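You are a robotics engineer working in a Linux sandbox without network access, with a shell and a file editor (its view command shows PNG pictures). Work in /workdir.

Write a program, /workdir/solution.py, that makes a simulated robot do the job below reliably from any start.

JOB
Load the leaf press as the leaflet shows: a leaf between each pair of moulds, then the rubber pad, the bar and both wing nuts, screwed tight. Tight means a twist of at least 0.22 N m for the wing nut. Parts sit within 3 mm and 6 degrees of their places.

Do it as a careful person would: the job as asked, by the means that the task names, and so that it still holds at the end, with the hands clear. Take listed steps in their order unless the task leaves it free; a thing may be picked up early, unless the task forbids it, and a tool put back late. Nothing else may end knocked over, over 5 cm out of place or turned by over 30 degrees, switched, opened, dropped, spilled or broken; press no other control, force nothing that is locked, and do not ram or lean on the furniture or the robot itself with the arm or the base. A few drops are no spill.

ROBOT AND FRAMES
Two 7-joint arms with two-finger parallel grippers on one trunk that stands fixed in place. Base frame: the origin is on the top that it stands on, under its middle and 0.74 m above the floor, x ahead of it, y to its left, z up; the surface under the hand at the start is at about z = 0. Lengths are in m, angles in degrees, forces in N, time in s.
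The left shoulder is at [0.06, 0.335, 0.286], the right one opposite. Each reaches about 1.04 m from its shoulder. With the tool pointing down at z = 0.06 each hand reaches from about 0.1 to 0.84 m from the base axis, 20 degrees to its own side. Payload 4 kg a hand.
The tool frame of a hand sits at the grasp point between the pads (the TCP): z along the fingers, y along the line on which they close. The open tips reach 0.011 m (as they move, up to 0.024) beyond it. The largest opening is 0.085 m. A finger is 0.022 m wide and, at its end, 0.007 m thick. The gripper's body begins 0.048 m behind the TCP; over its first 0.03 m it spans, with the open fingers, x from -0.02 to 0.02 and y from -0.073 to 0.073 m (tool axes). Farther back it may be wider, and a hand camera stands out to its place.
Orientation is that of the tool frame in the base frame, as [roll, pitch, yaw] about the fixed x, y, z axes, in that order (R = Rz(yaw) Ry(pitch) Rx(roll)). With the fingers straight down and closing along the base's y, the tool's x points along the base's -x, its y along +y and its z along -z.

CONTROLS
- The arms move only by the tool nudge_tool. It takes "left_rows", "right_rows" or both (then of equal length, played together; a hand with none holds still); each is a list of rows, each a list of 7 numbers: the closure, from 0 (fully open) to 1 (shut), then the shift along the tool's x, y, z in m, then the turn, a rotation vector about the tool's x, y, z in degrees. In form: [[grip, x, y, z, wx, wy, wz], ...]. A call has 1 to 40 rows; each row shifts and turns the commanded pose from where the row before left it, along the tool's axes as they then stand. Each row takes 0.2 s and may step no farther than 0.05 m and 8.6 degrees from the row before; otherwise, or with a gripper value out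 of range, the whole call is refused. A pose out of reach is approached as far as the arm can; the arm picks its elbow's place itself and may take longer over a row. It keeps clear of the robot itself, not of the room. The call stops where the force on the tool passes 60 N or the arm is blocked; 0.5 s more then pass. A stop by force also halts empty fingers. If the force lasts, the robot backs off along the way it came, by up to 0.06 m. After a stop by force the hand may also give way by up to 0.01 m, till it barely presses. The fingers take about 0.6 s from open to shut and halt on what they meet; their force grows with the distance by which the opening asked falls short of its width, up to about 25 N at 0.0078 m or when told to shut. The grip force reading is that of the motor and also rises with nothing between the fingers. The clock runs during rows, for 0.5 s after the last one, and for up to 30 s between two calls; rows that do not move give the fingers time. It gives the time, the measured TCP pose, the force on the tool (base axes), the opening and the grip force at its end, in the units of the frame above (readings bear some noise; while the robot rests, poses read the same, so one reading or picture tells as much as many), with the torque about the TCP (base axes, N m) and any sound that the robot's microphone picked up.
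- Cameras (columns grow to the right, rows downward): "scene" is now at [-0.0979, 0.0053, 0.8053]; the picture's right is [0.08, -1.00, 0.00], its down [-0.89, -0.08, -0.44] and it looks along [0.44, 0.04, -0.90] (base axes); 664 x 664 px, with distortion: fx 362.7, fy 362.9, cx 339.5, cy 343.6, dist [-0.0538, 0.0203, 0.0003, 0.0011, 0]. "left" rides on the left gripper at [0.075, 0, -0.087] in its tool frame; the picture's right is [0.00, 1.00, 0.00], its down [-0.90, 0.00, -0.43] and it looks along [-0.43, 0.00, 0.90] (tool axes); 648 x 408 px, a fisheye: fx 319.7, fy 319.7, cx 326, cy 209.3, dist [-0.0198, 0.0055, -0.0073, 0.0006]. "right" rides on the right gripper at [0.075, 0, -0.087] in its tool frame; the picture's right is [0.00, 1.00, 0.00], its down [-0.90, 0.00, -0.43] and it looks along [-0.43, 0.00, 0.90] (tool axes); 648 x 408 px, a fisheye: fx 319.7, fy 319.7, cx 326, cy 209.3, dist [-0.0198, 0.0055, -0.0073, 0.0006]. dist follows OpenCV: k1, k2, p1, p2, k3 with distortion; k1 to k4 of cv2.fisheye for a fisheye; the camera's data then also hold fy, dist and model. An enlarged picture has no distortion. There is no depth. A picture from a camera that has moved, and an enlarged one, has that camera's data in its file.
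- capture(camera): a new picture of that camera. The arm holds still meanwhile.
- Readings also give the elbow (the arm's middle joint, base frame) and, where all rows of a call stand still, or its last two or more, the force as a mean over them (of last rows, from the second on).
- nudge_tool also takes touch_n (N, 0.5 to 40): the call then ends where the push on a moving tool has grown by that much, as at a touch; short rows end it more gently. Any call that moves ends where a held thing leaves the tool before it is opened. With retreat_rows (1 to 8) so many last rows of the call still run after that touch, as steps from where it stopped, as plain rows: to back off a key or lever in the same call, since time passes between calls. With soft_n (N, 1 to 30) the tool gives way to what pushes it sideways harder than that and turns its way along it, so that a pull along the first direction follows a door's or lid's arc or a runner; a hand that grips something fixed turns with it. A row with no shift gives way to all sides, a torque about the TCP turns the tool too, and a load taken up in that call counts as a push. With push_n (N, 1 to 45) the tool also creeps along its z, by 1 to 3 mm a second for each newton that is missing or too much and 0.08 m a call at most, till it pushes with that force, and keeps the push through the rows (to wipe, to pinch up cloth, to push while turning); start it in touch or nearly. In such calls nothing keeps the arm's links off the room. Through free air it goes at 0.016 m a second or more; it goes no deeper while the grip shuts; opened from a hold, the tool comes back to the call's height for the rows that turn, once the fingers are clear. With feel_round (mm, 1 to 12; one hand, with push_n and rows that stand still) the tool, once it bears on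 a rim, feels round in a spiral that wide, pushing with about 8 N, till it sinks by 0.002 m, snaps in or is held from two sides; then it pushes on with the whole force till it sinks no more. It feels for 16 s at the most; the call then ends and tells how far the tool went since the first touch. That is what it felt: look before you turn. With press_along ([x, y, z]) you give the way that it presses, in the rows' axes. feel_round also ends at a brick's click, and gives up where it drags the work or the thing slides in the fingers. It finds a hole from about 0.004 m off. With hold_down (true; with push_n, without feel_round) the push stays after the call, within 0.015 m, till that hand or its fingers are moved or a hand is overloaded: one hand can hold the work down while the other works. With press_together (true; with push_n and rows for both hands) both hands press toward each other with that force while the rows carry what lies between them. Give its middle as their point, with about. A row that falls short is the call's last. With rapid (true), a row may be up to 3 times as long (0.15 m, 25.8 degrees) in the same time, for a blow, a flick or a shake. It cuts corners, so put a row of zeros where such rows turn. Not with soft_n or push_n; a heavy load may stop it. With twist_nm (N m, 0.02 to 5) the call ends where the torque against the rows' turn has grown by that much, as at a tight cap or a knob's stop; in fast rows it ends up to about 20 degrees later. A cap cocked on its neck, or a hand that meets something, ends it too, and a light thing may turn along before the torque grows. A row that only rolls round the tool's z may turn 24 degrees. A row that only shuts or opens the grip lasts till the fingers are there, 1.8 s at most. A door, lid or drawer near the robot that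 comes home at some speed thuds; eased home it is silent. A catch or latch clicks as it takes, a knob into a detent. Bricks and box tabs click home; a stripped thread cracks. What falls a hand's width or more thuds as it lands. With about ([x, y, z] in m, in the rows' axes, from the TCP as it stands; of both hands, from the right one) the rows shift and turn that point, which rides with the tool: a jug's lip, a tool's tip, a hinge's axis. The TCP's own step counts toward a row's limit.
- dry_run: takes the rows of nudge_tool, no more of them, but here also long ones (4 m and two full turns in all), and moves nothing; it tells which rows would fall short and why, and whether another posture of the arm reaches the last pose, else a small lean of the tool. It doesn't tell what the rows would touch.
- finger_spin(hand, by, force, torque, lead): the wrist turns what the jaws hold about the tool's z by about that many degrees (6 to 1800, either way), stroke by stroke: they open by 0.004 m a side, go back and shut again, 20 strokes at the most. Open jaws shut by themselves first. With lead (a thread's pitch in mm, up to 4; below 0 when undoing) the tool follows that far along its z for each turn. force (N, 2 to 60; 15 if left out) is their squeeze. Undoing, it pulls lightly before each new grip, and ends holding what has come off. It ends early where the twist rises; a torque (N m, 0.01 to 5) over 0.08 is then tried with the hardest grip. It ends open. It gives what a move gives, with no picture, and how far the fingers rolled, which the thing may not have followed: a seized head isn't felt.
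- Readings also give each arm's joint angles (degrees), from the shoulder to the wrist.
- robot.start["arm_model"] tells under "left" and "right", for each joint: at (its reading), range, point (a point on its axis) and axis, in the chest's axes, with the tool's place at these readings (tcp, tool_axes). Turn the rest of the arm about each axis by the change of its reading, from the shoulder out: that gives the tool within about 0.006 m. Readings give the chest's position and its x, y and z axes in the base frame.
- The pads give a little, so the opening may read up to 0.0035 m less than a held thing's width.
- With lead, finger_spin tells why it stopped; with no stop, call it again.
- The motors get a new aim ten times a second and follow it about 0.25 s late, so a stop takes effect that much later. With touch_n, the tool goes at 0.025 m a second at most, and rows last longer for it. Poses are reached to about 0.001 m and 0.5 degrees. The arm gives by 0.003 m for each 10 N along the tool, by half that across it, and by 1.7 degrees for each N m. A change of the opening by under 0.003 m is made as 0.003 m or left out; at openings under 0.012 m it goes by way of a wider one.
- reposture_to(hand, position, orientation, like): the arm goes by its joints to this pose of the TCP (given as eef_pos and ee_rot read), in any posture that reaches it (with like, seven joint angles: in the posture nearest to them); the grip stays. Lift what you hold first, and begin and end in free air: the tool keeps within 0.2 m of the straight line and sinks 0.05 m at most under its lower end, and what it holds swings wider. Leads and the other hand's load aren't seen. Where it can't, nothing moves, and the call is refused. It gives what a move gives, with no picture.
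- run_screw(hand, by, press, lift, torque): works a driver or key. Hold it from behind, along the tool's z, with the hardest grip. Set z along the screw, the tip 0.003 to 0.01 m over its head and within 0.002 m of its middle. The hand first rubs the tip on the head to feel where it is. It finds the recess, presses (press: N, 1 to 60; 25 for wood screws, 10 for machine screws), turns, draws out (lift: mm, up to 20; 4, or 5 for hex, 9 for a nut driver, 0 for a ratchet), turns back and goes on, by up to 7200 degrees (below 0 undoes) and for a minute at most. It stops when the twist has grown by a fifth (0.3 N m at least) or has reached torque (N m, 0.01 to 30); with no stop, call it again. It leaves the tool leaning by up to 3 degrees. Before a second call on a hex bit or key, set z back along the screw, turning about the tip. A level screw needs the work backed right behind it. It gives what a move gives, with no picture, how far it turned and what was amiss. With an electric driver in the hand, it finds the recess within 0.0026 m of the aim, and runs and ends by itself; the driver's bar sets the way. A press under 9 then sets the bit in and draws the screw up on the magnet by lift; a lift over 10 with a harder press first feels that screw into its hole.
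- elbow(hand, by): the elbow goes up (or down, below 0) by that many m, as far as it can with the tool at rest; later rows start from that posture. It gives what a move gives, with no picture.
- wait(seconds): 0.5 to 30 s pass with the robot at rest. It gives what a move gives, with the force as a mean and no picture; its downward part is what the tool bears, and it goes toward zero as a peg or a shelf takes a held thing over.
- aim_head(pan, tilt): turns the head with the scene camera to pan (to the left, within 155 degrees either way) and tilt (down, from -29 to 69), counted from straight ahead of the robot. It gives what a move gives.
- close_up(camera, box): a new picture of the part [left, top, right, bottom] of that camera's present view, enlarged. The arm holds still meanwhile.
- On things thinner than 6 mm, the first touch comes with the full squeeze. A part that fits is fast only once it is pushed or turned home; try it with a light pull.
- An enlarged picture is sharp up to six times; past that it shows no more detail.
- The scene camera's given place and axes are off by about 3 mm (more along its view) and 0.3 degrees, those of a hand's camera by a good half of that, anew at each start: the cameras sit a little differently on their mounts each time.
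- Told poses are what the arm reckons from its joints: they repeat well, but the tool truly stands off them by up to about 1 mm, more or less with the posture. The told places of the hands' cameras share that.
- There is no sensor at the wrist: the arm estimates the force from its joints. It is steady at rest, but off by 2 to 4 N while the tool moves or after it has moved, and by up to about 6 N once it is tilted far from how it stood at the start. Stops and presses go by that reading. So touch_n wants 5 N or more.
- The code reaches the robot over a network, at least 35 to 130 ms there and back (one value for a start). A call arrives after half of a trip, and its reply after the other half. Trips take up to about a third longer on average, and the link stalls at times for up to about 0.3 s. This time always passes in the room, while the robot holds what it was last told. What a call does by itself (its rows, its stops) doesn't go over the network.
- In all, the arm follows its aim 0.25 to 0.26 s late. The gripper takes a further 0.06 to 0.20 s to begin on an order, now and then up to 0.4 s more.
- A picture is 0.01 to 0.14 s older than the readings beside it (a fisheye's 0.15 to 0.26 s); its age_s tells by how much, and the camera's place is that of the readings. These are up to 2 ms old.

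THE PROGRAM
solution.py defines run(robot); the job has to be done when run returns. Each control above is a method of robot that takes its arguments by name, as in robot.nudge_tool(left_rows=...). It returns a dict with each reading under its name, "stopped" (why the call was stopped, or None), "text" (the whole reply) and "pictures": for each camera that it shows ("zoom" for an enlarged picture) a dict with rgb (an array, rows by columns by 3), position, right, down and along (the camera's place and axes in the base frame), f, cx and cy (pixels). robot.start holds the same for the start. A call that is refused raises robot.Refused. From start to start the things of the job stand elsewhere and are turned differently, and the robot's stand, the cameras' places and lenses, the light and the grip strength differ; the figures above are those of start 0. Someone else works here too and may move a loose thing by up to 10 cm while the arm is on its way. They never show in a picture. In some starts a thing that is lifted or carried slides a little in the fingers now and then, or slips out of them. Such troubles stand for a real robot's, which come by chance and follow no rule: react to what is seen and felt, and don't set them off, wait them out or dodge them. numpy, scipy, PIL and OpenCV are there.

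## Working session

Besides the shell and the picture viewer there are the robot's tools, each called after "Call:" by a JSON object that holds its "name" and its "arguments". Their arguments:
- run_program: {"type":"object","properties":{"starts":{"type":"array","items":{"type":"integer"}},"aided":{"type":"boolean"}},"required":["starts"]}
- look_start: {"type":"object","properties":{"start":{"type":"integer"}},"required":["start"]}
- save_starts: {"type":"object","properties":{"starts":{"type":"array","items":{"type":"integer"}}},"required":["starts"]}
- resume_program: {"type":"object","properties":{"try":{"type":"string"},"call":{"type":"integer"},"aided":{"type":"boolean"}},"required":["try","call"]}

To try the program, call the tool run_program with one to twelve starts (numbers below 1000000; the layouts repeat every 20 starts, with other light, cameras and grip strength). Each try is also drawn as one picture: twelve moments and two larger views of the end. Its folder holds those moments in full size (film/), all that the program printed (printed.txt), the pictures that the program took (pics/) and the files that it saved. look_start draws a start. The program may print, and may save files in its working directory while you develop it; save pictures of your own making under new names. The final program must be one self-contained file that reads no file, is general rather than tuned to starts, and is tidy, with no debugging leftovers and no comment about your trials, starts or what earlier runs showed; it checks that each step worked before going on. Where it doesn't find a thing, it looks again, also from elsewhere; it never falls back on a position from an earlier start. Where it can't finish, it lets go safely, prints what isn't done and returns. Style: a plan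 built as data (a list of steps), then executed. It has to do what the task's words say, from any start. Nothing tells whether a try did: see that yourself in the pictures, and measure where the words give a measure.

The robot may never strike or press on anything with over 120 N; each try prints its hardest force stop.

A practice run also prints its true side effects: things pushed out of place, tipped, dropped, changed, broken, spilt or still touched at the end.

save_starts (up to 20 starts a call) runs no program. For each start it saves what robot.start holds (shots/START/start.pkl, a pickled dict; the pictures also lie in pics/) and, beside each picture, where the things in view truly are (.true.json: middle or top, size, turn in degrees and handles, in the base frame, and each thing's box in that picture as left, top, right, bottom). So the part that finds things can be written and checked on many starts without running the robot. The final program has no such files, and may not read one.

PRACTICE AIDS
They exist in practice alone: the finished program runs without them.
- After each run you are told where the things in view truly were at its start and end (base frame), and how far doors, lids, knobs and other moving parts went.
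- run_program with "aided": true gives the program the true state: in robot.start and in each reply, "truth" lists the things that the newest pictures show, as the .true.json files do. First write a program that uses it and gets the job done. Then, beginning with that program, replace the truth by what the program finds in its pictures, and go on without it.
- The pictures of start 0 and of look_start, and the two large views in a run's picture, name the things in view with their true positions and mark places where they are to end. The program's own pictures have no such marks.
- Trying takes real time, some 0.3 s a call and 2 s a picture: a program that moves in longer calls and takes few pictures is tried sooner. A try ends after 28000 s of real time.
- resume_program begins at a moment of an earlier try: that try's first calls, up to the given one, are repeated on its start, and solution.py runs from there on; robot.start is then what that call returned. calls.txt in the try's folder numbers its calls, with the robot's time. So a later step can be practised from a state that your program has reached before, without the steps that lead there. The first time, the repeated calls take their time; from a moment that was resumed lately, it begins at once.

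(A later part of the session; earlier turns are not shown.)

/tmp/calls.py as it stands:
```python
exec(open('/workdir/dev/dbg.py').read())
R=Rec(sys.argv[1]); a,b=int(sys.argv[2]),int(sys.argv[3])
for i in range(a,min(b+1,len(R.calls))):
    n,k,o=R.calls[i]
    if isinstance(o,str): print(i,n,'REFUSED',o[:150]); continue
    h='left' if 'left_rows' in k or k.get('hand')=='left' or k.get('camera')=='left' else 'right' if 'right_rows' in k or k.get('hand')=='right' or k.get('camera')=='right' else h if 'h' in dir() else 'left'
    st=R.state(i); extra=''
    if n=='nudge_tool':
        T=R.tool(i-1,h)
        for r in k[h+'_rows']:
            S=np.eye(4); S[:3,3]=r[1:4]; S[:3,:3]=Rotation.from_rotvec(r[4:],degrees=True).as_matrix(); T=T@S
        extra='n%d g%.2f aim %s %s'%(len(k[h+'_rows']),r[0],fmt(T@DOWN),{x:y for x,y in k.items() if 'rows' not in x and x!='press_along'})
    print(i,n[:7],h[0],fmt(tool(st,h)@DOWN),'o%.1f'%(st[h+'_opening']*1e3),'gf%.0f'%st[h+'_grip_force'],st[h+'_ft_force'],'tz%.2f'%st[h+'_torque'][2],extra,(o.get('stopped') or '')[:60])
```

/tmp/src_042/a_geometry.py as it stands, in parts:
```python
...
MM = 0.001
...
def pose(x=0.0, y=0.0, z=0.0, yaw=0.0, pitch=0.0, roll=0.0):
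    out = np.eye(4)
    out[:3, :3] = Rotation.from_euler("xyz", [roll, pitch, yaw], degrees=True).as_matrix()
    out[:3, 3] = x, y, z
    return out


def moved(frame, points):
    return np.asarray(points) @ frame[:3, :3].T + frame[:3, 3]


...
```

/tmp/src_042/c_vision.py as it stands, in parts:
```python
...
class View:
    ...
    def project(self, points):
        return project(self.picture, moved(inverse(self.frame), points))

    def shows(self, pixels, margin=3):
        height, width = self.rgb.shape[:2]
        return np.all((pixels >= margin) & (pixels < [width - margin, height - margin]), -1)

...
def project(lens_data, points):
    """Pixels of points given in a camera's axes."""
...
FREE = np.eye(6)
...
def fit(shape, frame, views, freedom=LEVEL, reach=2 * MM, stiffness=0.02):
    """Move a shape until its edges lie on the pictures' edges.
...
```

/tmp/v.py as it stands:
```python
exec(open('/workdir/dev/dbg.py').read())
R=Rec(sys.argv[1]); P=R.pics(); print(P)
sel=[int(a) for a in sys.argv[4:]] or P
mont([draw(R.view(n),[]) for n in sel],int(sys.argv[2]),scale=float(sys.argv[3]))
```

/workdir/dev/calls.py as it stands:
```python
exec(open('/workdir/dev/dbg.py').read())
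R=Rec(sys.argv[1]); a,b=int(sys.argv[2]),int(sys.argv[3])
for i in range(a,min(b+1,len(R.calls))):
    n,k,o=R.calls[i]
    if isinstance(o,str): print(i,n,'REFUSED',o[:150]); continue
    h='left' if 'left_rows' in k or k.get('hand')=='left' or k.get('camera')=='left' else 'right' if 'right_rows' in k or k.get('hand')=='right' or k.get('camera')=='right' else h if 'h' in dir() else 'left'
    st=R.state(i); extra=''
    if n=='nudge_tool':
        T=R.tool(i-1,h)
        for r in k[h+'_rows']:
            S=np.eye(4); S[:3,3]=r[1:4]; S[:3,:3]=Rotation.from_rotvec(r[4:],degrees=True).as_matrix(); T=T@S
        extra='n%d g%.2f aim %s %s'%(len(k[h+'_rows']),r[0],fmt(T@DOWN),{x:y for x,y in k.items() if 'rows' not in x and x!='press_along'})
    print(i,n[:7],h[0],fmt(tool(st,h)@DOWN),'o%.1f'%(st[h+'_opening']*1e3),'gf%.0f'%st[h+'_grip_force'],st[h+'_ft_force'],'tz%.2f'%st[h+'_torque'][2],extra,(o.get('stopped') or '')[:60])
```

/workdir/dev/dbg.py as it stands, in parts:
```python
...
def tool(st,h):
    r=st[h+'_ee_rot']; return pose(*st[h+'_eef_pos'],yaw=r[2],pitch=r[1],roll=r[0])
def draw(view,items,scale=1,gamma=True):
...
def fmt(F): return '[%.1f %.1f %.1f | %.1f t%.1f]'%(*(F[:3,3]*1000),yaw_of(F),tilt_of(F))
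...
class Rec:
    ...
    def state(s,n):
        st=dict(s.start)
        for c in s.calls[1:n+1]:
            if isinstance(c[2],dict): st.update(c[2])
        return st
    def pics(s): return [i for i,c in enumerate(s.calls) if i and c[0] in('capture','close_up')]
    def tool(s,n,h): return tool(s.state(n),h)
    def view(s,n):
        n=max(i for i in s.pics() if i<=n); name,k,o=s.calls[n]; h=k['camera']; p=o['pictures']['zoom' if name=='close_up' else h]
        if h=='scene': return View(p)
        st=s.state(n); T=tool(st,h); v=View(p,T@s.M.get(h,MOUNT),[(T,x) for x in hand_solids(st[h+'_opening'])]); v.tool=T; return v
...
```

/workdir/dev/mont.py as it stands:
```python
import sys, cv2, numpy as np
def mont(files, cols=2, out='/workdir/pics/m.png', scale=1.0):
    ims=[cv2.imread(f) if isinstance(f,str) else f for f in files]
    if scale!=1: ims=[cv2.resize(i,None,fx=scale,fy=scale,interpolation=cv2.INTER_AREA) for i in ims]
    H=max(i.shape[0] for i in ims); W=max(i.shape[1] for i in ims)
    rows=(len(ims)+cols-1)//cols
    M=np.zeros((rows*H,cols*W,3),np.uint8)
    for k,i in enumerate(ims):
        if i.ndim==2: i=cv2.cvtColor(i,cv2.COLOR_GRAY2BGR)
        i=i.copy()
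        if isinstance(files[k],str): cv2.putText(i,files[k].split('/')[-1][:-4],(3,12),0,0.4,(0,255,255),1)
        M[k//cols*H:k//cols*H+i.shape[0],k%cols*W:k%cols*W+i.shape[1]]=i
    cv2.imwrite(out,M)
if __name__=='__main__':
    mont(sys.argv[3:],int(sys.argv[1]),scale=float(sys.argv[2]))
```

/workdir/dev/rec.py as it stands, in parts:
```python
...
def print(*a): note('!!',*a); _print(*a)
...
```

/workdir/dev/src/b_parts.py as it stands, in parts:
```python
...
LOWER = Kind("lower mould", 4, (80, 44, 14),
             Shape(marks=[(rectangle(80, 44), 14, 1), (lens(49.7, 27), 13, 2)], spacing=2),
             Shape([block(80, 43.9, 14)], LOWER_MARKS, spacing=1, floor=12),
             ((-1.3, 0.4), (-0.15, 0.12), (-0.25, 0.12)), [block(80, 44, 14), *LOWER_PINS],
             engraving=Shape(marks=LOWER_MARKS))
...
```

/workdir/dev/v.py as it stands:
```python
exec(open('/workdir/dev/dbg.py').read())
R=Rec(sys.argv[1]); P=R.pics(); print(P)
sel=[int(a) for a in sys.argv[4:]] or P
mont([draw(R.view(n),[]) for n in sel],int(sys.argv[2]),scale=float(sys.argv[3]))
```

View /workdir/pics/m.png

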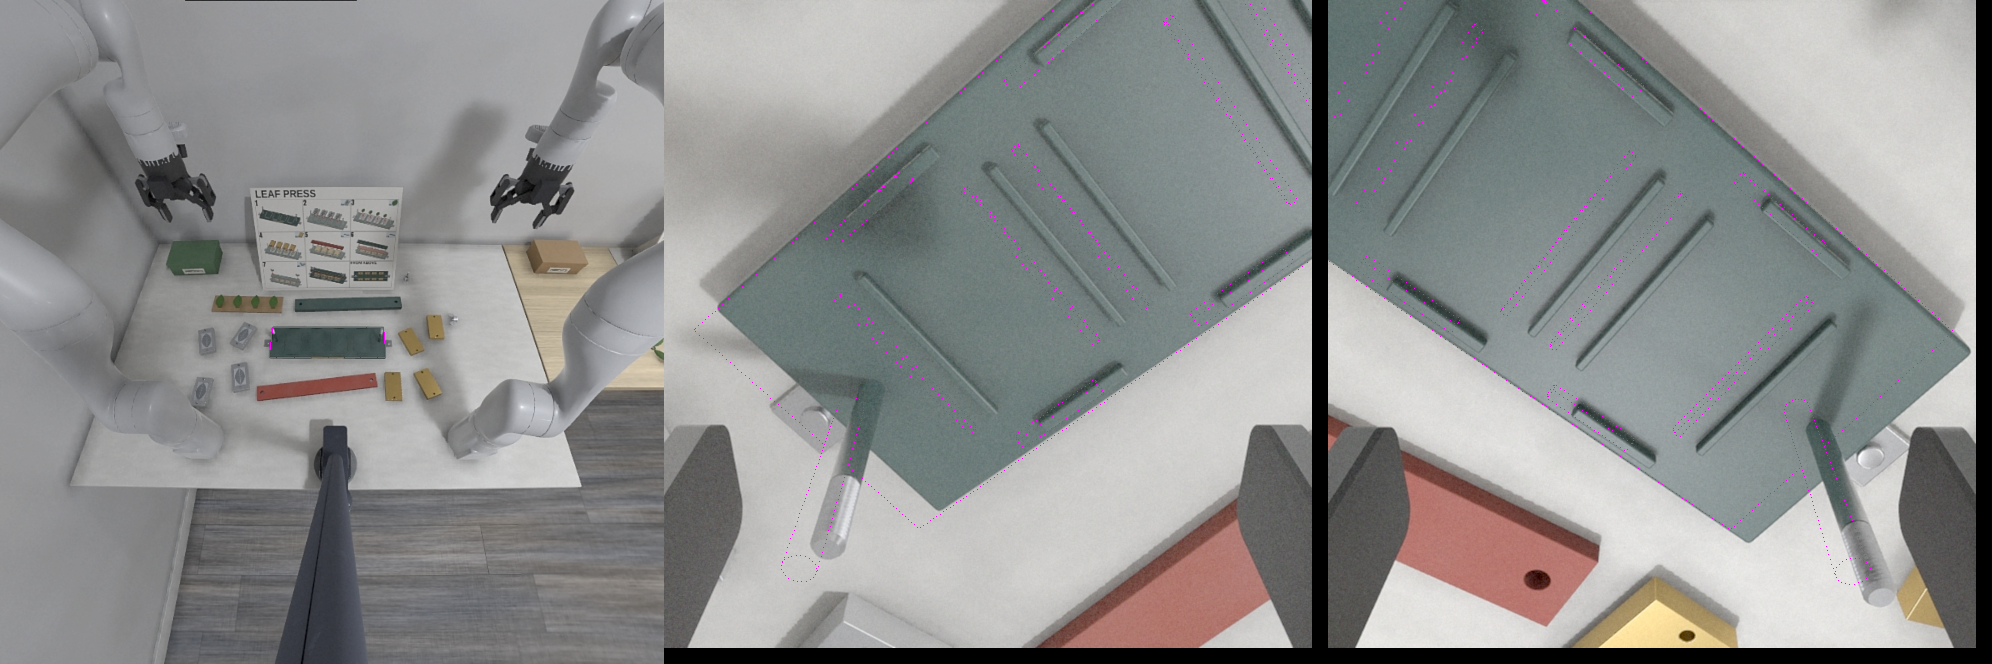

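```bash
cd /workdir && awk '$1>=43 && $1<=71' runs/042_start78/log.txt | cut -c1-200; python3 dev/calls.py 042_start78 44 78 | cut -c1-230; python3 dev/v.py 042_start78 4 0.6 47 53 57 61 64 69 70 | cut -c1-200
```

```text
 43   placed [0.3 -0.4 -0.5 | -0.0 t0.1] corner -0.4 0.95
 43 seat lower mould 2
 43   left grip 80 lean 0 cost 1.4 [369.9 170.2 0.0 | 3.5 t0.0]
 46   sighted [0.1 6.0 0.0 | 0.0 t0.0] 0.88
 51   sighted [0.2 -0.1 0.0 | 0.2 t0.0] 0.80
 57   in hand [0.0 0.7 -0.9 | -0.2 t0.7] [ 0.71  0.   -0.17] 0.93 [0.0 0.3 -0.5 | -0.2 t0.0] 0.93
 65   lowered True [-0.02  0.1   8.42] [-2.4, 0.6, 0.8]
 66   felt None [-0.92 -1.6  10.12] [1.2, -6.1, 9.9]
 71   opening 0.0715 18.6
 71 !! seat lower mould 2: the lower mould is not held as it should be
44 nudge_t l [369.7 170.0 78.0 | 93.5 t0.4] o85.1 gf0 [0.7, 0.7, -0.3] tz0.23 n12 g0.00 aim [369.9 170.2 78.8 | 93.5 t0.0] {} 
45 wait l [369.7 170.0 78.5 | 93.6 t0.4] o85.1 gf0 [0.7, 0.7, -0.3] tz0.27  
46 close_u l [369.7 170.0 78.5 | 93.6 t0.4] o85.1 gf0 [0.7, 0.7, -0.3] tz0.27  
47 nudge_t l [369.3 175.8 43.5 | 93.5 t0.2] o85.1 gf0 [1.2, -1.8, 0.0] tz0.10 n3 g0.00 aim [369.6 176.2 43.8 | 93.5 t0.0] {} 
48 nudge_t l [369.8 175.9 43.9 | 93.6 t0.3] o85.1 gf0 [0.7, -2.0, -0.2] tz0.03 n1 g0.00 aim [369.5 176.1 43.7 | 93.5 t0.1] {} 
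49 nudge_t l [370.4 176.9 18.3 | 93.6 t0.2] o85.1 gf0 [0.4, 0.4, 0.3] tz0.08 n7 g0.00 aim [369.6 176.2 18.8 | 93.5 t0.0] {'touch_n': 8} 
50 wait l [370.7 176.9 18.6 | 93.6 t0.2] o85.1 gf0 [0.4, 0.4, 0.2] tz0.08  
51 close_u l [370.7 176.9 18.6 | 93.6 t0.2] o85.1 gf0 [0.4, 0.4, 0.2] tz0.08  
52 nudge_t l [370.6 176.9 18.6 | 93.6 t0.2] o80.1 gf36 [0.6, 0.4, 0.0] tz0.11 n2 g0.20 aim [370.7 176.9 18.6 | 93.6 t0.2] {} 
53 nudge_t l [370.0 176.7 53.7 | 93.6 t0.2] o80.1 gf36 [0.0, -0.3, -3.0] tz0.03 n4 g0.20 aim [370.6 176.9 53.6 | 93.6 t0.2] {} 
54 wait l [370.0 176.6 53.6 | 93.6 t0.2] o80.1 gf36 [-0.1, -0.5, -2.7] tz0.02  
55 nudge_t l [337.3 -173.6 78.7 | 89.7 t0.5] o80.1 gf36 [0.6, 0.3, -2.4] tz0.29 n22 g0.20 aim [337.9 -173.6 78.6 | 90.0 t0.2] {} 
56 wait l [337.2 -173.2 79.0 | 89.7 t0.5] o80.1 gf35 [0.8, 0.2, -2.5] tz0.28  
57 close_u l [337.2 -173.2 79.0 | 89.7 t0.5] o80.1 gf35 [0.8, 0.2, -2.5] tz0.28  
58 nudge_t l [337.3 -174.4 43.1 | 90.2 t0.2] o80.1 gf24 [-1.3, -0.8, -0.6] tz0.02 n8 g0.20 aim [337.9 -173.9 43.1 | 90.1 t0.2] {'touch_n': 10} 
59 nudge_t l [337.9 -173.8 43.7 | 90.2 t0.2] o80.1 gf35 [-3.0, -1.5, 1.6] tz0.14 n1 g0.20 aim [337.9 -173.9 42.1 | 90.1 t0.2] {} 
60 nudge_t l [337.9 -173.8 43.8 | 90.1 t0.4] o80.1 gf36 [-3.1, 0.3, 5.1] tz0.08 n1 g0.20 aim [337.9 -173.9 42.6 | 90.1 t0.2] {} 
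61 nudge_t l [337.9 -173.9 43.7 | 90.1 t0.4] o80.1 gf36 [-2.5, 0.7, 6.5] tz0.10 n1 g0.20 aim [337.9 -173.9 42.6 | 90.1 t0.3] {} 
62 nudge_t l [338.0 -174.2 43.6 | 90.1 t0.2] o80.1 gf36 [-2.7, 1.3, 8.1] tz0.17 n1 g0.20 aim [337.9 -173.9 42.6 | 90.1 t0.3] {} 
63 nudge_t l [338.0 -174.2 43.6 | 90.0 t0.2] o80.1 gf36 [-3.0, 2.6, 10.0] tz0.21 n1 g0.20 aim [337.9 -174.0 42.5 | 90.1 t0.1] {} 
64 nudge_t l [338.0 -174.3 43.6 | 90.0 t0.3] o80.1 gf36 [-3.1, 1.6, 11.0] tz0.14 n1 g0.20 aim [337.9 -174.0 42.5 | 90.1 t0.2] {} 
65 nudge_t l [337.9 -173.8 43.5 | 90.1 t0.2] o80.1 gf36 [-2.4, 0.6, 0.8] tz0.09 n8 g0.20 aim [337.9 -173.9 32.1 | 90.1 t0.2] {'touch_n': 9} stopped in row 5 (left hand): the force on the tool changed 
66 nudge_t l [337.0 -175.5 45.2 | 89.9 t1.3] o71.5 gf19 [1.2, -6.1, 9.9] tz0.14 n2 g0.20 aim [337.9 -173.8 43.5 | 90.1 t0.2] {'push_n': 10, 'feel_round': 4} 
67 nudge_t l [335.3 -170.0 67.6 | 89.9 t0.3] o71.5 gf19 [0.6, -1.0, -1.1] tz-0.33 n4 g0.20 aim [337.0 -175.5 75.2 | 89.9 t1.3] {} 
68 wait l [335.5 -170.2 67.2 | 90.0 t0.3] o71.5 gf19 [0.6, -1.2, -1.1] tz-0.32  
69 nudge_t l [338.0 -174.1 79.3 | 90.0 t0.3] o71.5 gf19 [1.0, 0.2, -0.9] tz0.00 n5 g0.20 aim [337.9 -173.9 79.1 | 90.1 t0.2] {} 
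70 wait l [338.0 -174.1 79.4 | 90.0 t0.3] o71.5 gf19 [1.0, 0.2, -0.9] tz-0.01  
71 close_u l [338.0 -174.1 79.4 | 90.0 t0.3] o71.5 gf19 [1.0, 0.2, -0.9] tz-0.01  
72 nudge_t l [337.4 -173.9 160.3 | 90.0 t0.3] o71.5 gf19 [-0.7, -0.2, -2.6] tz-0.05 n6 g0.20 aim [338.0 -174.1 160.0 | 90.0 t0.3] {} 
73 wait l [337.3 -174.1 160.1 | 90.0 t0.3] o71.5 gf19 [-0.7, -0.2, -2.7] tz-0.06  
74 nudge_t r [473.2 -402.4 336.4 | 170.2 t0.1] o85.1 gf0 [-1.1, -1.4, 0.1] tz-0.04 n2 g0.00 aim [473.3 -402.4 336.4 | 170.2 t0.1] {} 
75 nudge_t r [473.2 -402.4 336.4 | 170.2 t0.1] o85.1 gf0 [-1.3, -1.4, 0.2] tz-0.05 n2 g0.00 aim [473.2 -402.4 336.4 | 170.2 t0.1] {} 
76 wait r [473.2 -402.4 336.3 | 170.2 t0.1] o85.1 gf0 [-1.2, -1.4, 0.1] tz-0.04  
77 nudge_t l [386.6 -34.2 160.0 | 91.4 t0.5] o69.3 gf0 [1.1, 0.5, -0.1] tz0.07 n21 g0.20 aim [369.8 176.6 54.1 | 93.8 t0.2] {} stopped in row 10 (left hand): the held thing left the tool;
78 nudge_t l [386.6 -34.2 160.1 | 91.4 t0.5] o72.8 gf0 [1.0, 0.4, -0.2] tz0.07 n2 g0.14 aim [386.6 -34.2 160.0 | 91.4 t0.5] {} 
[3, 6, 8, 11, 14, 17, 18, 19, 20, 21, 22, 23, 26, 31, 37, 43, 46, 51, 57, 71, 88, 89, 90, 91, 92, 93, 94, 97, 100, 103, 106, 110, 139, 142, 145, 154, 155, 156, 157, 158, 159, 160, 163, 166, 169, 172, 
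```

View /workdir/pics/m.png

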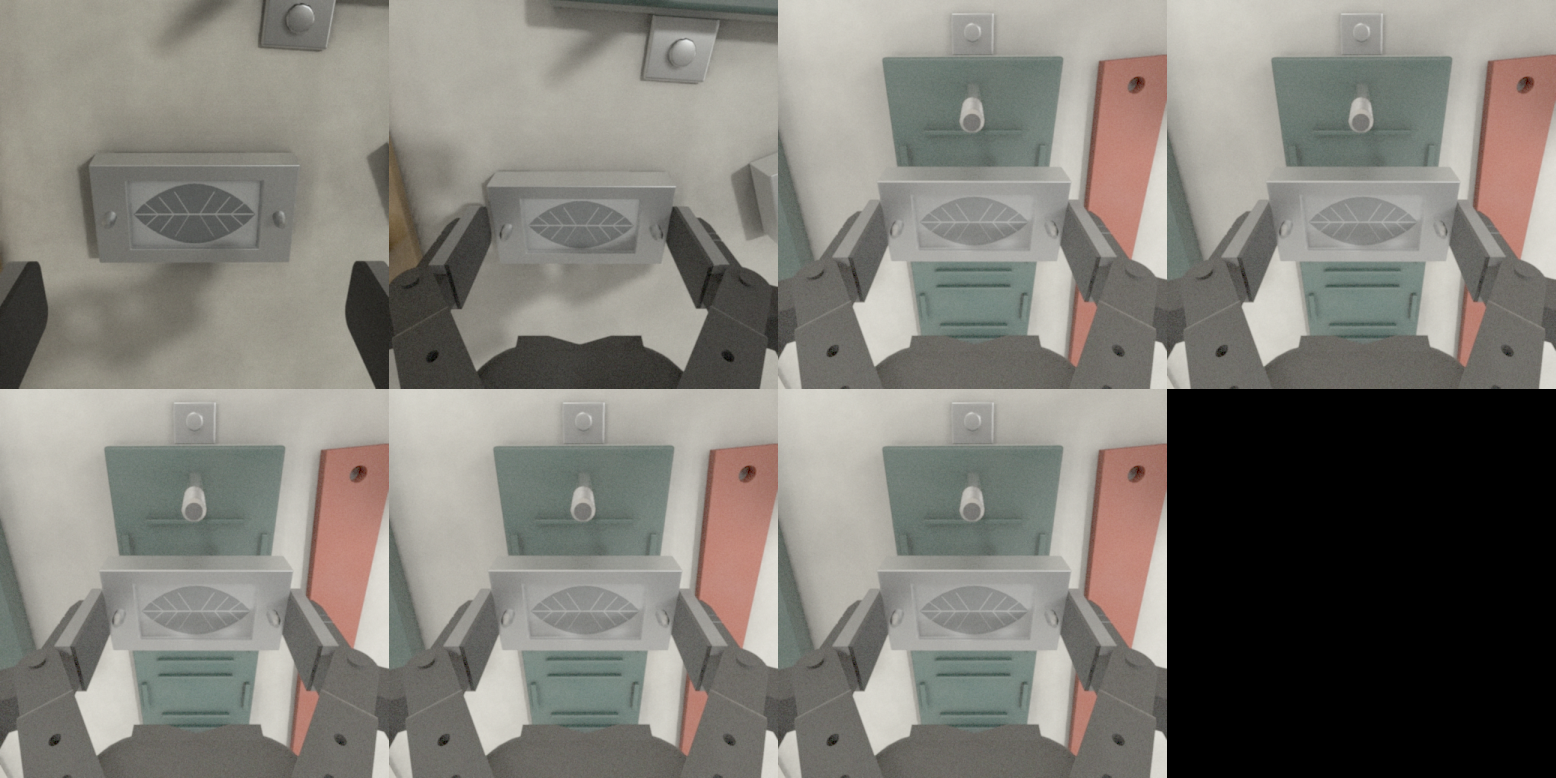

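```bash
cd /workdir && python3 dev/v.py 042_start78 4 0.6 71 103 106 110 139 142 145 600 >/dev/null; python3 dev/calls.py 042_start78 107 136 | cut -c1-230
```

```text
107 nudge_t r [460.7 -35.5 110.3 | -165.6 t28.0] o85.1 gf0 [-0.4, -1.4, -0.7] tz0.08 n40 g0.00 aim [459.6 -35.3 110.5 | -165.7 t28.1] {} 
108 nudge_t r [505.3 -50.4 98.4 | 91.8 t49.7] o85.1 gf0 [0.3, 1.2, -0.9] tz0.30 n27 g0.00 aim [505.7 -51.2 98.2 | 91.7 t49.4] {} 
109 wait r [505.0 -50.6 98.8 | 91.8 t49.6] o85.1 gf0 [0.7, 2.2, -1.2] tz0.33  
110 close_u r [505.0 -50.6 98.8 | 91.8 t49.6] o85.1 gf0 [0.7, 2.2, -1.2] tz0.33  
111 nudge_t r [505.3 -51.0 63.2 | 90.6 t49.6] o85.1 gf0 [-1.1, 0.6, -1.0] tz0.09 n3 g0.00 aim [505.4 -51.0 63.4 | 90.5 t49.4] {} 
112 nudge_t r [505.9 -51.8 38.6 | 90.2 t49.6] o85.1 gf0 [-0.9, 2.3, -1.4] tz0.06 n7 g0.00 aim [505.6 -51.0 38.4 | 90.5 t49.4] {'touch_n': 8} 
113 wait r [505.8 -51.7 38.6 | 90.2 t49.5] o85.1 gf0 [-0.9, 2.5, -1.5] tz0.06  
114 nudge_t r [505.7 -51.4 39.0 | 90.2 t49.1] o80.1 gf36 [-1.6, 1.7, 0.5] tz0.12 n2 g0.20 aim [505.8 -51.7 38.6 | 90.2 t49.5] {} 
115 nudge_t r [505.4 -51.6 73.9 | 90.3 t49.2] o80.1 gf36 [0.0, 2.3, -3.3] tz0.06 n4 g0.20 aim [505.7 -51.4 74.0 | 90.2 t49.1] {} 
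116 wait r [505.5 -51.6 73.6 | 90.2 t49.4] o80.1 gf36 [0.6, 1.1, -2.9] tz0.26  
117 nudge_t r [348.7 203.1 58.3 | -149.9 t45.5] o80.1 gf36 [-3.1, 0.2, -2.2] tz-0.27 n29 g0.20 aim [348.5 203.3 59.0 | -150.2 t45.3] {} 
118 wait r [348.8 203.2 58.0 | -149.9 t45.4] o80.1 gf35 [-3.6, 2.4, -2.1] tz-0.48  
119 nudge_t r [349.1 202.2 272.4 | -150.0 t45.4] o68.0 gf0 [-1.5, 0.0, -0.5] tz-0.09 n10 g0.20 aim [348.8 203.2 280.0 | -149.9 t45.4] {} stopped in row 10 (right hand): the held thing left the tool
120 wait r [349.1 202.3 272.5 | -149.9 t45.4] o68.0 gf0 [-2.0, 0.3, -0.1] tz-0.16  
121 repostu r [473.5 -403.4 336.8 | 170.0 t0.2] o68.4 gf0 [0.1, -1.1, -0.4] tz-0.07  
122 wait r [473.4 -402.7 336.3 | 170.0 t0.2] o68.4 gf0 [0.1, -1.0, -0.4] tz-0.07  
123 nudge_t r [349.2 203.1 59.2 | -150.1 t45.4] o68.4 gf0 [-2.6, -1.0, -1.1] tz-0.08 n32 g0.20 aim [348.5 203.3 59.0 | -150.2 t45.3] {} 
124 wait r [349.3 203.2 59.3 | -150.1 t45.4] o68.4 gf0 [-3.6, -0.6, -0.2] tz-0.11  
125 nudge_t r [349.2 203.0 43.7 | -150.1 t45.4] o68.0 gf0 [-2.6, 0.9, -2.2] tz-0.19 n2 g0.20 aim [348.5 203.3 44.0 | -150.2 t45.3] {} 
126 nudge_t r [348.2 202.8 44.3 | -150.1 t45.5] o68.4 gf0 [-3.4, 0.4, -2.7] tz-0.19 n1 g0.20 aim [348.7 203.2 43.9 | -150.2 t45.4] {} 
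127 nudge_t r [348.3 204.2 44.0 | -150.6 t45.5] o68.0 gf0 [-2.1, 1.1, 0.6] tz-0.20 n1 g0.20 aim [348.4 203.2 44.1 | -150.2 t45.4] {} 
128 nudge_t r [348.0 203.1 43.9 | -150.1 t45.4] o68.4 gf0 [-3.7, 0.1, -0.4] tz-0.27 n1 g0.20 aim [348.4 203.6 44.0 | -150.3 t45.4] {} 
129 nudge_t r [349.5 203.8 21.3 | -150.5 t45.3] o68.0 gf0 [-2.8, 0.9, -0.2] tz-0.30 n12 g0.20 aim [348.5 203.3 21.0 | -150.2 t45.3] {'touch_n': 7} 
130 nudge_t r [349.4 203.7 21.3 | -150.5 t45.3] o73.3 gf0 [-2.7, 0.9, -0.1] tz-0.29 n2 g0.14 aim [349.5 203.8 21.3 | -150.5 t45.3] {} 
131 nudge_t r [348.7 203.5 81.2 | -150.4 t45.2] o73.3 gf0 [-2.6, 1.1, -1.4] tz-0.31 n5 g0.14 aim [349.4 203.7 81.3 | -150.5 t45.3] {} 
132 wait r [349.2 203.4 80.7 | -150.5 t45.3] o73.3 gf0 [-2.7, 0.1, -0.8] tz-0.18  
133 nudge_t r [475.3 -403.0 336.4 | 170.2 t0.1] o73.3 gf0 [0.1, -2.0, -0.4] tz0.00 n32 g0.14 aim [473.4 -402.9 336.5 | 170.0 t0.0] {} 
134 wait r [475.4 -402.9 336.2 | 170.2 t0.1] o73.3 gf0 [0.1, -2.1, -0.3] tz-0.01  
135 nudge_t r [475.4 -402.9 336.2 | 170.2 t0.1] o85.1 gf0 [0.1, -2.1, -0.3] tz-0.01 n2 g0.00 aim [475.4 -402.9 336.2 | 170.2 t0.1] {} 
136 wait r [475.4 -402.9 336.2 | 170.2 t0.1] o85.1 gf0 [0.1, -2.1, -0.4] tz-0.01  
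```

View /workdir/pics/m.png

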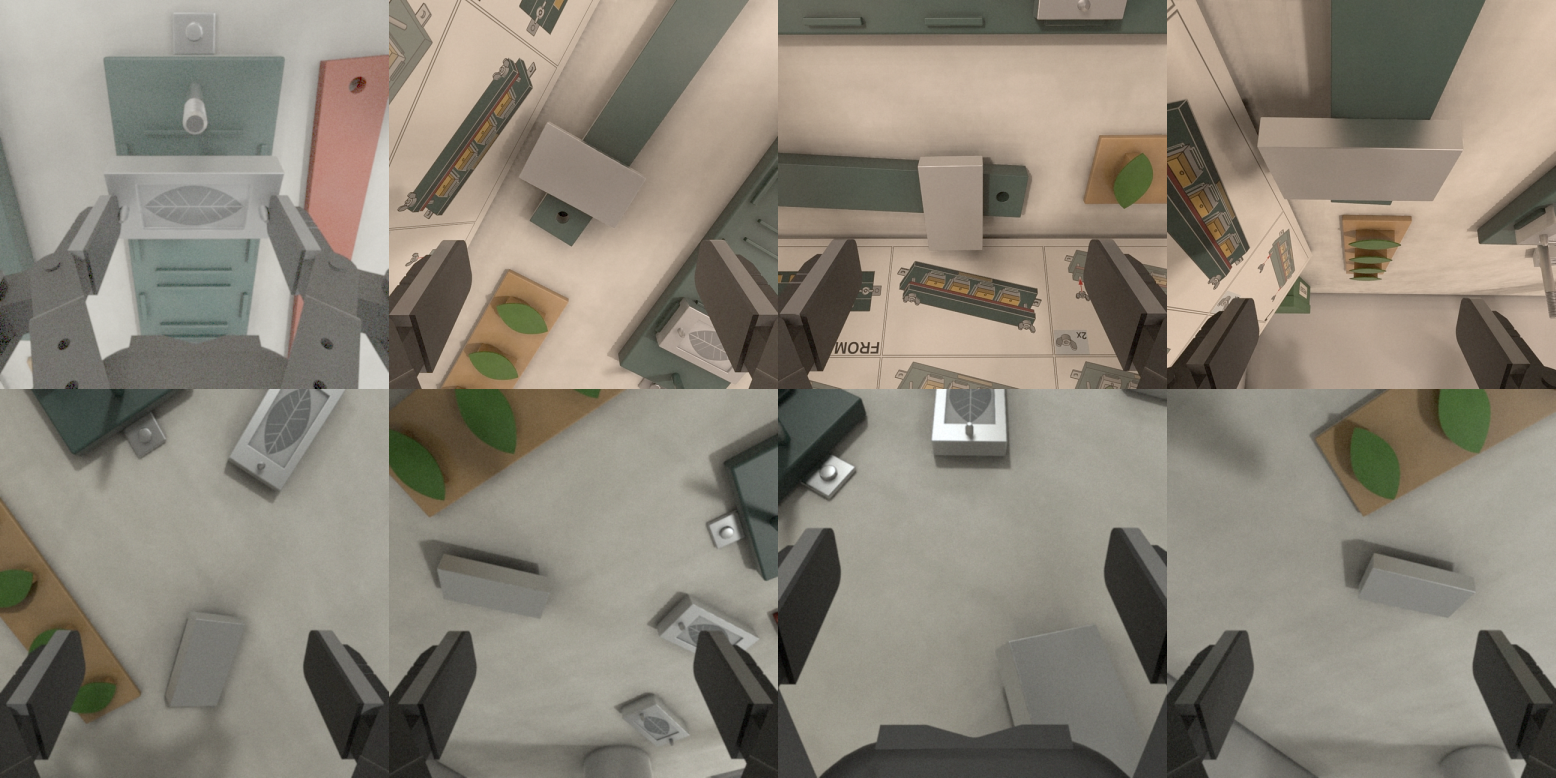

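```bash
cd /workdir && python3 - <<'P'
exec(open('/workdir/dev/dbg.py').read())
R=Rec('042_start78')
for n in range(601,626):
    c=R.calls[n]; st=R.state(n)
    if c[0]=='nudge_tool': print(n,fmt(tool(st,'left')),st['left_joint angles'],st['left_elbow'],st['left_ft_force'],len(c[1].get('left_rows',[])),(c[2]['stopped'] or '')[:60])
P
awk '/put on upper mould 1/{f=1} /put on upper mould 2/{f=0} f' runs/042_start76/log.txt | grep -vE "speck|rack|rubber|bar \[|wing nut \[|upper mould \[" | cut -c1-170; cat runs/042_start78/printed.txt | tail -5 | cut -c1-300
```

```text
601 [388.1 271.9 86.4 | -45.3 t140.4] [26.1, 47.4, 4.7, 94.1, 12.3, 75.7, 16.7] [0.3411, 0.1979, 0.5698] [0.3, 0.2, 2.5] 9 
604 [388.0 273.2 53.0 | -45.6 t140.6] [25.7, 50.9, 4.5, 94.6, 12.2, 71.6, 16.2] [0.3571, 0.1928, 0.5509] [2.5, 1.7, 1.7] 3 
605 [387.5 273.0 51.5 | -45.0 t140.6] [25.5, 51.1, 4.5, 94.4, 11.9, 71.7, 16.0] [0.358, 0.194, 0.5499] [1.1, 2.1, 1.0] 1 
606 [387.6 272.4 52.2 | -45.6 t140.6] [25.7, 51.0, 4.4, 94.6, 12.2, 71.6, 16.1] [0.357, 0.193, 0.55] [0.9, 2.3, 0.8] 1 
607 [387.8 273.0 27.7 | -45.2 t140.2] [26.7, 54.1, 5.8, 94.3, 11.4, 69.1, 16.0] [0.367, 0.181, 0.5318] [2.6, 2.4, 2.1] 7 
609 [387.8 273.1 27.6 | -45.3 t140.2] [26.7, 54.1, 5.8, 94.3, 11.4, 69.0, 16.0] [0.367, 0.181, 0.5318] [2.3, 2.2, 2.0] 2 
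610 [387.8 273.5 62.6 | -45.3 t140.2] [26.6, 50.0, 5.7, 94.4, 11.6, 72.8, 16.8] [0.351, 0.1902, 0.5558] [0.0, -0.6, -0.6] 4 
612 [363.6 306.2 97.5 | -112.2 t152.0] [-34.7, 38.8, -31.9, 112.2, 0.0, 54.1, 119.3] [0.2711, 0.484, 0.6161] [1.8, -1.8, -4.9] 22 stopped in row 19 (left hand): the arm was blocked (upper ar
613 [364.0 306.6 160.5 | -111.8 t151.6] [-37.1, 31.9, -34.7, 108.4, -3.0, 64.7, 119.1] [0.2311, 0.468, 0.6452] [4.3, -0.8, -3.3] 5 
615 [363.9 306.7 160.2 | -111.8 t151.6] [-37.1, 32.0, -34.7, 108.5, -3.0, 64.6, 119.1] [0.2311, 0.468, 0.6452] [4.3, -0.9, -2.4] 0 
616 [363.9 306.7 160.2 | -111.8 t151.6] [-37.1, 32.0, -34.7, 108.5, -3.0, 64.6, 119.1] [0.2311, 0.468, 0.6452] [4.4, -0.8, -2.7] 0 
618 [387.6 273.5 61.9 | -45.4 t140.4] [21.6, 50.1, -2.7, 94.5, 17.0, 73.7, 11.3] [0.362, 0.2159, 0.556] [2.3, 0.7, -1.2] 20 
620 [387.3 272.6 47.2 | -45.5 t140.1] [21.8, 52.0, -2.6, 94.3, 17.1, 72.5, 10.8] [0.3701, 0.2121, 0.545] [3.1, 1.6, -0.5] 1 
621 [388.0 272.6 48.2 | -45.5 t140.1] [21.7, 51.9, -2.6, 94.1, 17.1, 72.6, 10.9] [0.3691, 0.2129, 0.546] [3.0, 0.8, -0.2] 1 
622 [388.1 273.4 47.5 | -44.9 t140.1] [21.5, 51.9, -2.5, 94.1, 16.8, 72.6, 10.8] [0.37, 0.2139, 0.5449] [1.3, -0.2, 0.1] 1 
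623 [386.9 272.4 47.9 | -45.3 t140.5] [21.3, 51.7, -2.7, 94.4, 16.7, 72.3, 11.1] [0.369, 0.2148, 0.547] [0.8, 2.3, -1.3] 1 
624 [387.4 272.8 47.8 | -45.5 t140.2] [21.7, 51.8, -2.6, 94.3, 17.1, 72.5, 10.8] [0.369, 0.2129, 0.5461] [1.2, 3.0, -0.5] 1 
625 [387.3 273.5 27.4 | -45.5 t140.2] [21.7, 54.1, -2.4, 94.3, 17.3, 70.2, 10.4] [0.3791, 0.209, 0.5329] [1.9, 2.7, 1.8] 12 stopped in row 12 (left hand): the force on the tool changed
213 put on upper mould 1
213   right grip 80 lean 0 cost 0.9 [379.7 -429.9 0.0 | 14.0 t0.0]
222   sighted [0.0 -0.1 0.0 | 0.1 t0.0] 0.97
226   sighted [0.2 -0.0 0.0 | -0.1 t0.0] 0.91
229   opening 0.068 0.0
229 !! put on upper mould 1: the upper mould is not held as it should be
252   hunted [362.2 -318.7 2.8 | -177.6 t2.4] floor 1.1 0.84
252   hunted [380.7 -429.1 -1.5 | -166.9 t3.1] floor -3.9 0.75
252   right grip 80 lean 13 cost 0.8 [362.2 -318.7 2.8 | -177.6 t2.4]
255   sighted [2.7 -0.5 0.1 | 0.1 t0.0] 0.74
270   put down [ 0.25 -0.16  6.03]
279   hunted [380.0 -429.4 0.9 | 14.2 t0.2] floor 0.8 0.89
279   hunted [361.0 -329.1 3.0 | 29.4 t2.0] floor 1.4 0.68
279   right grip 80 lean 14 cost 0.3 [361.0 -329.1 3.0 | 29.4 t2.0]
282   sighted [-0.2 -0.3 0.0 | -0.1 t0.0] 0.75
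293   put down [-0.51 -0.05  4.37]
302   hunted [380.2 -429.5 0.9 | 14.2 t0.4] floor 0.6 0.86
302   hunted [360.7 -329.3 2.8 | 29.5 t1.8] floor 1.4 0.66
302   right grip 80 lean 14 cost 0.3 [360.7 -329.3 2.8 | 29.5 t1.8]
305   sighted [-0.3 -0.2 0.0 | 0.1 t0.0] 0.66
320   put down [-0.47  0.1   3.8 ]
329   hunted [380.0 -429.4 1.0 | 14.1 t0.4] floor 0.7 0.87
329   hunted [360.6 -329.1 3.1 | 29.9 t1.8] floor 1.7 0.65
329   right grip 80 lean 14 cost 0.3 [360.6 -329.1 3.1 | 29.9 t1.8]
332   sighted [-0.3 0.4 0.0 | 0.4 t0.0] 0.66
347   put down [-0.33 -0.24  4.38]
356   hunted [380.1 -429.6 1.4 | 14.3 t0.5] floor 1.0 0.86
356   hunted [361.0 -330.0 4.3 | 29.6 t3.2] floor 1.9 0.75
356   right grip 80 lean 16 cost 0.3 [361.0 -330.0 4.3 | 29.6 t3.2]
359   sighted [-0.1 -0.2 0.0 | -1.3 t0.1] 0.65
369   put down [ 0.38 -0.16  6.53]
372 !! put on upper mould 1: the upper mould does not stay face up
393   hunted [379.9 -429.4 0.7 | 14.2 t0.3] floor 0.5 0.87
393   hunted [360.9 -328.8 4.0 | 30.1 t3.0] floor 1.7 0.76
393   right grip 80 lean 16 cost 0.3 [360.9 -328.8 4.0 | 30.1 t3.0]
396   sighted [-0.0 -0.1 0.0 | -1.0 t0.1] 0.64
407   put down [0.28 0.12 5.75]
416   hunted [379.9 -429.6 1.5 | 14.2 t0.7] floor 0.9 0.81
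416   hunted [361.5 -329.5 2.9 | 30.3 t1.2] floor 2.0 0.65
416 put on upper mould 1
416   right grip 80 lean 0 cost 0.9 [379.8 -429.5 0.0 | 14.2 t0.0]
419   sighted [0.1 -0.2 0.0 | 0.1 t0.0] 0.95
428   sighted [0.3 0.1 0.0 | -0.0 t0.0] 0.92
434   in hand [0.0 0.4 -0.1 | -0.1 t0.2] [-0.15 -0.   -0.13] 0.87 [0.0 0.6 -0.3 | -0.1 t0.0] 0.91
434   mould [0.3 -0.5 0.0 | -0.0 t0.0] 0.92
442   lowered False [ 0.52  0.13 -0.41] [0.8, 0.5, 3.8]
446   placed [0.4 -0.3 0.2 | 0.0 t0.8] corner 0.5 0.97
seat lower mould 4: no lower mould is to be found
seat lower mould 4: no lower mould is to be found
seat lower mould 4: the left hand was stopped on its way
seat lower mould 4: the lower mould is not held as it should be
Not done: seat lower mould 4; lay leaf 1; lay leaf 2; lay leaf 3; lay leaf 4; put on upper mould 1; put on upper mould 2; put on upper mould 3; put on upper mould 4; put on the rubber pad; put on the bar; put on the left wing nut; run down the left wing nut; put on the right wing nut; run down the r
```

```bash
cd /workdir && cat > /tmp/a.py <<'P'
exec(open('/workdir/dev/dbg.py').read())
R=Rec('042_start78'); P=[p for p in R.pics() if (136<p<143 or 160<p<203 or 311<p<348 or 582<p<601)]
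print(P)
T=pose(0.3852,0.2754,0.0208,yaw=-135.7,roll=159.4)
T2=pose(0.3852,0.2754,0.0208,yaw=-135.7,roll=-159.4)
vs=[R.view(597),R.view(600)]
F=max((fit(LOWER.body,t,vs,FREE,3*MM) for t in (T,T2)),key=lambda h:h[1]); print(fmt(F[0]),F[1]); F=F[0]
ims=[]
for p in P:
    v=R.view(p)
    if v.shows(v.project(moved(F,[0,0,0.007])),30):
        G,s=fit(LOWER.body,F,[v],FREE,3*MM); print(p,v.eye*1000,fmt(G),'%.2f'%s)
        px=v.project(moved(F,[0,0,0.007])).astype(int); im=draw(v,[(LOWER.body,G)]); im=cv2.copyMakeBorder(im,130,130,130,130,cv2.BORDER_CONSTANT)[px[1]:px[1]+260,px[0]:px[0]+260]; cv2.putText(im,str(p),(5,20),0,0.6,(0,0,255),2); ims.append(im)
mont(ims[:12],6,scale=1)
P
python3 /tmp/a.py
```

```text
[139, 142, 163, 166, 169, 172, 175, 178, 181, 184, 187, 190, 193, 196, 199, 202, 314, 317, 320, 323, 326, 329, 332, 335, 338, 341, 344, 347, 585, 588, 591, 594, 597, 600]
[385.2 275.4 20.8 | -135.7 t159.4] 0.655655272335818
139 [327.62 153.81 251.65] [385.8 276.0 19.8 | -135.8 t157.6] 0.66
142 [480.84 140.55 215.  ] [385.0 276.4 20.1 | -135.7 t159.2] 0.83
163 [327.97 153.98 250.65] [384.9 274.5 24.0 | -136.4 t157.1] 0.59
166 [480.66 140.92 215.81] [385.0 276.6 20.0 | -135.9 t159.2] 0.81
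169 [438.23 154.66 251.35] [385.0 275.3 20.6 | -136.1 t159.2] 0.74
172 [589.75 279.77 215.82] [383.0 275.3 19.1 | -135.5 t160.4] 0.87
175 [383.45 249.56 251.65] [385.2 274.9 20.3 | -135.7 t158.2] 0.59
178 [535.25 235.99 215.96] [384.5 276.0 19.3 | -135.7 t159.9] 0.88
181 [272.92 249.84 250.35] [385.7 275.5 20.6 | -136.2 t159.8] 0.84
184 [425.73 235.42 215.87] [384.9 275.7 20.4 | -135.8 t159.6] 0.69
187 [251.27  70.88 216.02] [387.0 277.8 19.3 | -135.8 t159.7] 0.91
193 [250.16  82.18 250.55] [386.0 276.2 18.4 | -135.9 t159.4] 0.88
196 [374.67  -6.18 216.12] [385.0 275.6 21.1 | -135.8 t159.0] 0.98
202 [484.94  -5.79 214.96] [385.0 277.8 19.6 | -135.7 t159.3] 0.87
314 [328.11 154.66 251.65] [385.8 276.4 19.7 | -135.8 t158.9] 0.67
317 [480.69 140.62 216.02] [385.1 276.8 19.9 | -135.7 t159.3] 0.83
320 [437.7  153.94 251.05] [385.1 275.2 20.3 | -136.2 t159.2] 0.74
323 [590.42 279.97 215.06] [383.2 275.4 19.1 | -135.7 t160.2] 0.87
326 [383.75 249.93 251.95] [385.4 275.1 20.5 | -135.7 t158.4] 0.61
329 [535.56 235.21 215.62] [384.5 275.9 19.3 | -135.6 t159.9] 0.88
332 [273.33 249.13 251.54] [385.6 275.3 21.2 | -136.2 t159.9] 0.81
335 [425.76 235.02 216.11] [385.0 275.7 20.2 | -135.8 t159.5] 0.69
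338 [250.26  70.38 215.12] [386.7 277.5 19.0 | -135.7 t159.6] 0.91
344 [249.5   82.52 251.65] [386.0 276.6 18.0 | -135.7 t159.8] 0.90
347 [375.34  -5.29 215.87] [384.9 275.7 20.9 | -135.5 t161.4] 0.99
585 [327.42 154.71 252.15] [384.4 273.6 26.0 | -136.9 t157.1] 0.62
588 [480.85 140.49 215.06] [384.4 276.8 19.7 | -135.8 t159.3] 0.84
591 [438.18 154.26 252.15] [385.0 275.2 20.5 | -136.3 t159.3] 0.75
594 [590.46 280.04 215.52] [383.1 275.6 18.7 | -135.7 t160.1] 0.87
597 [382.76 249.46 251.25] [385.3 275.2 20.3 | -135.7 t158.4] 0.59
600 [536.09 235.92 215.81] [384.2 276.0 19.3 | -135.6 t160.0] 0.87
```

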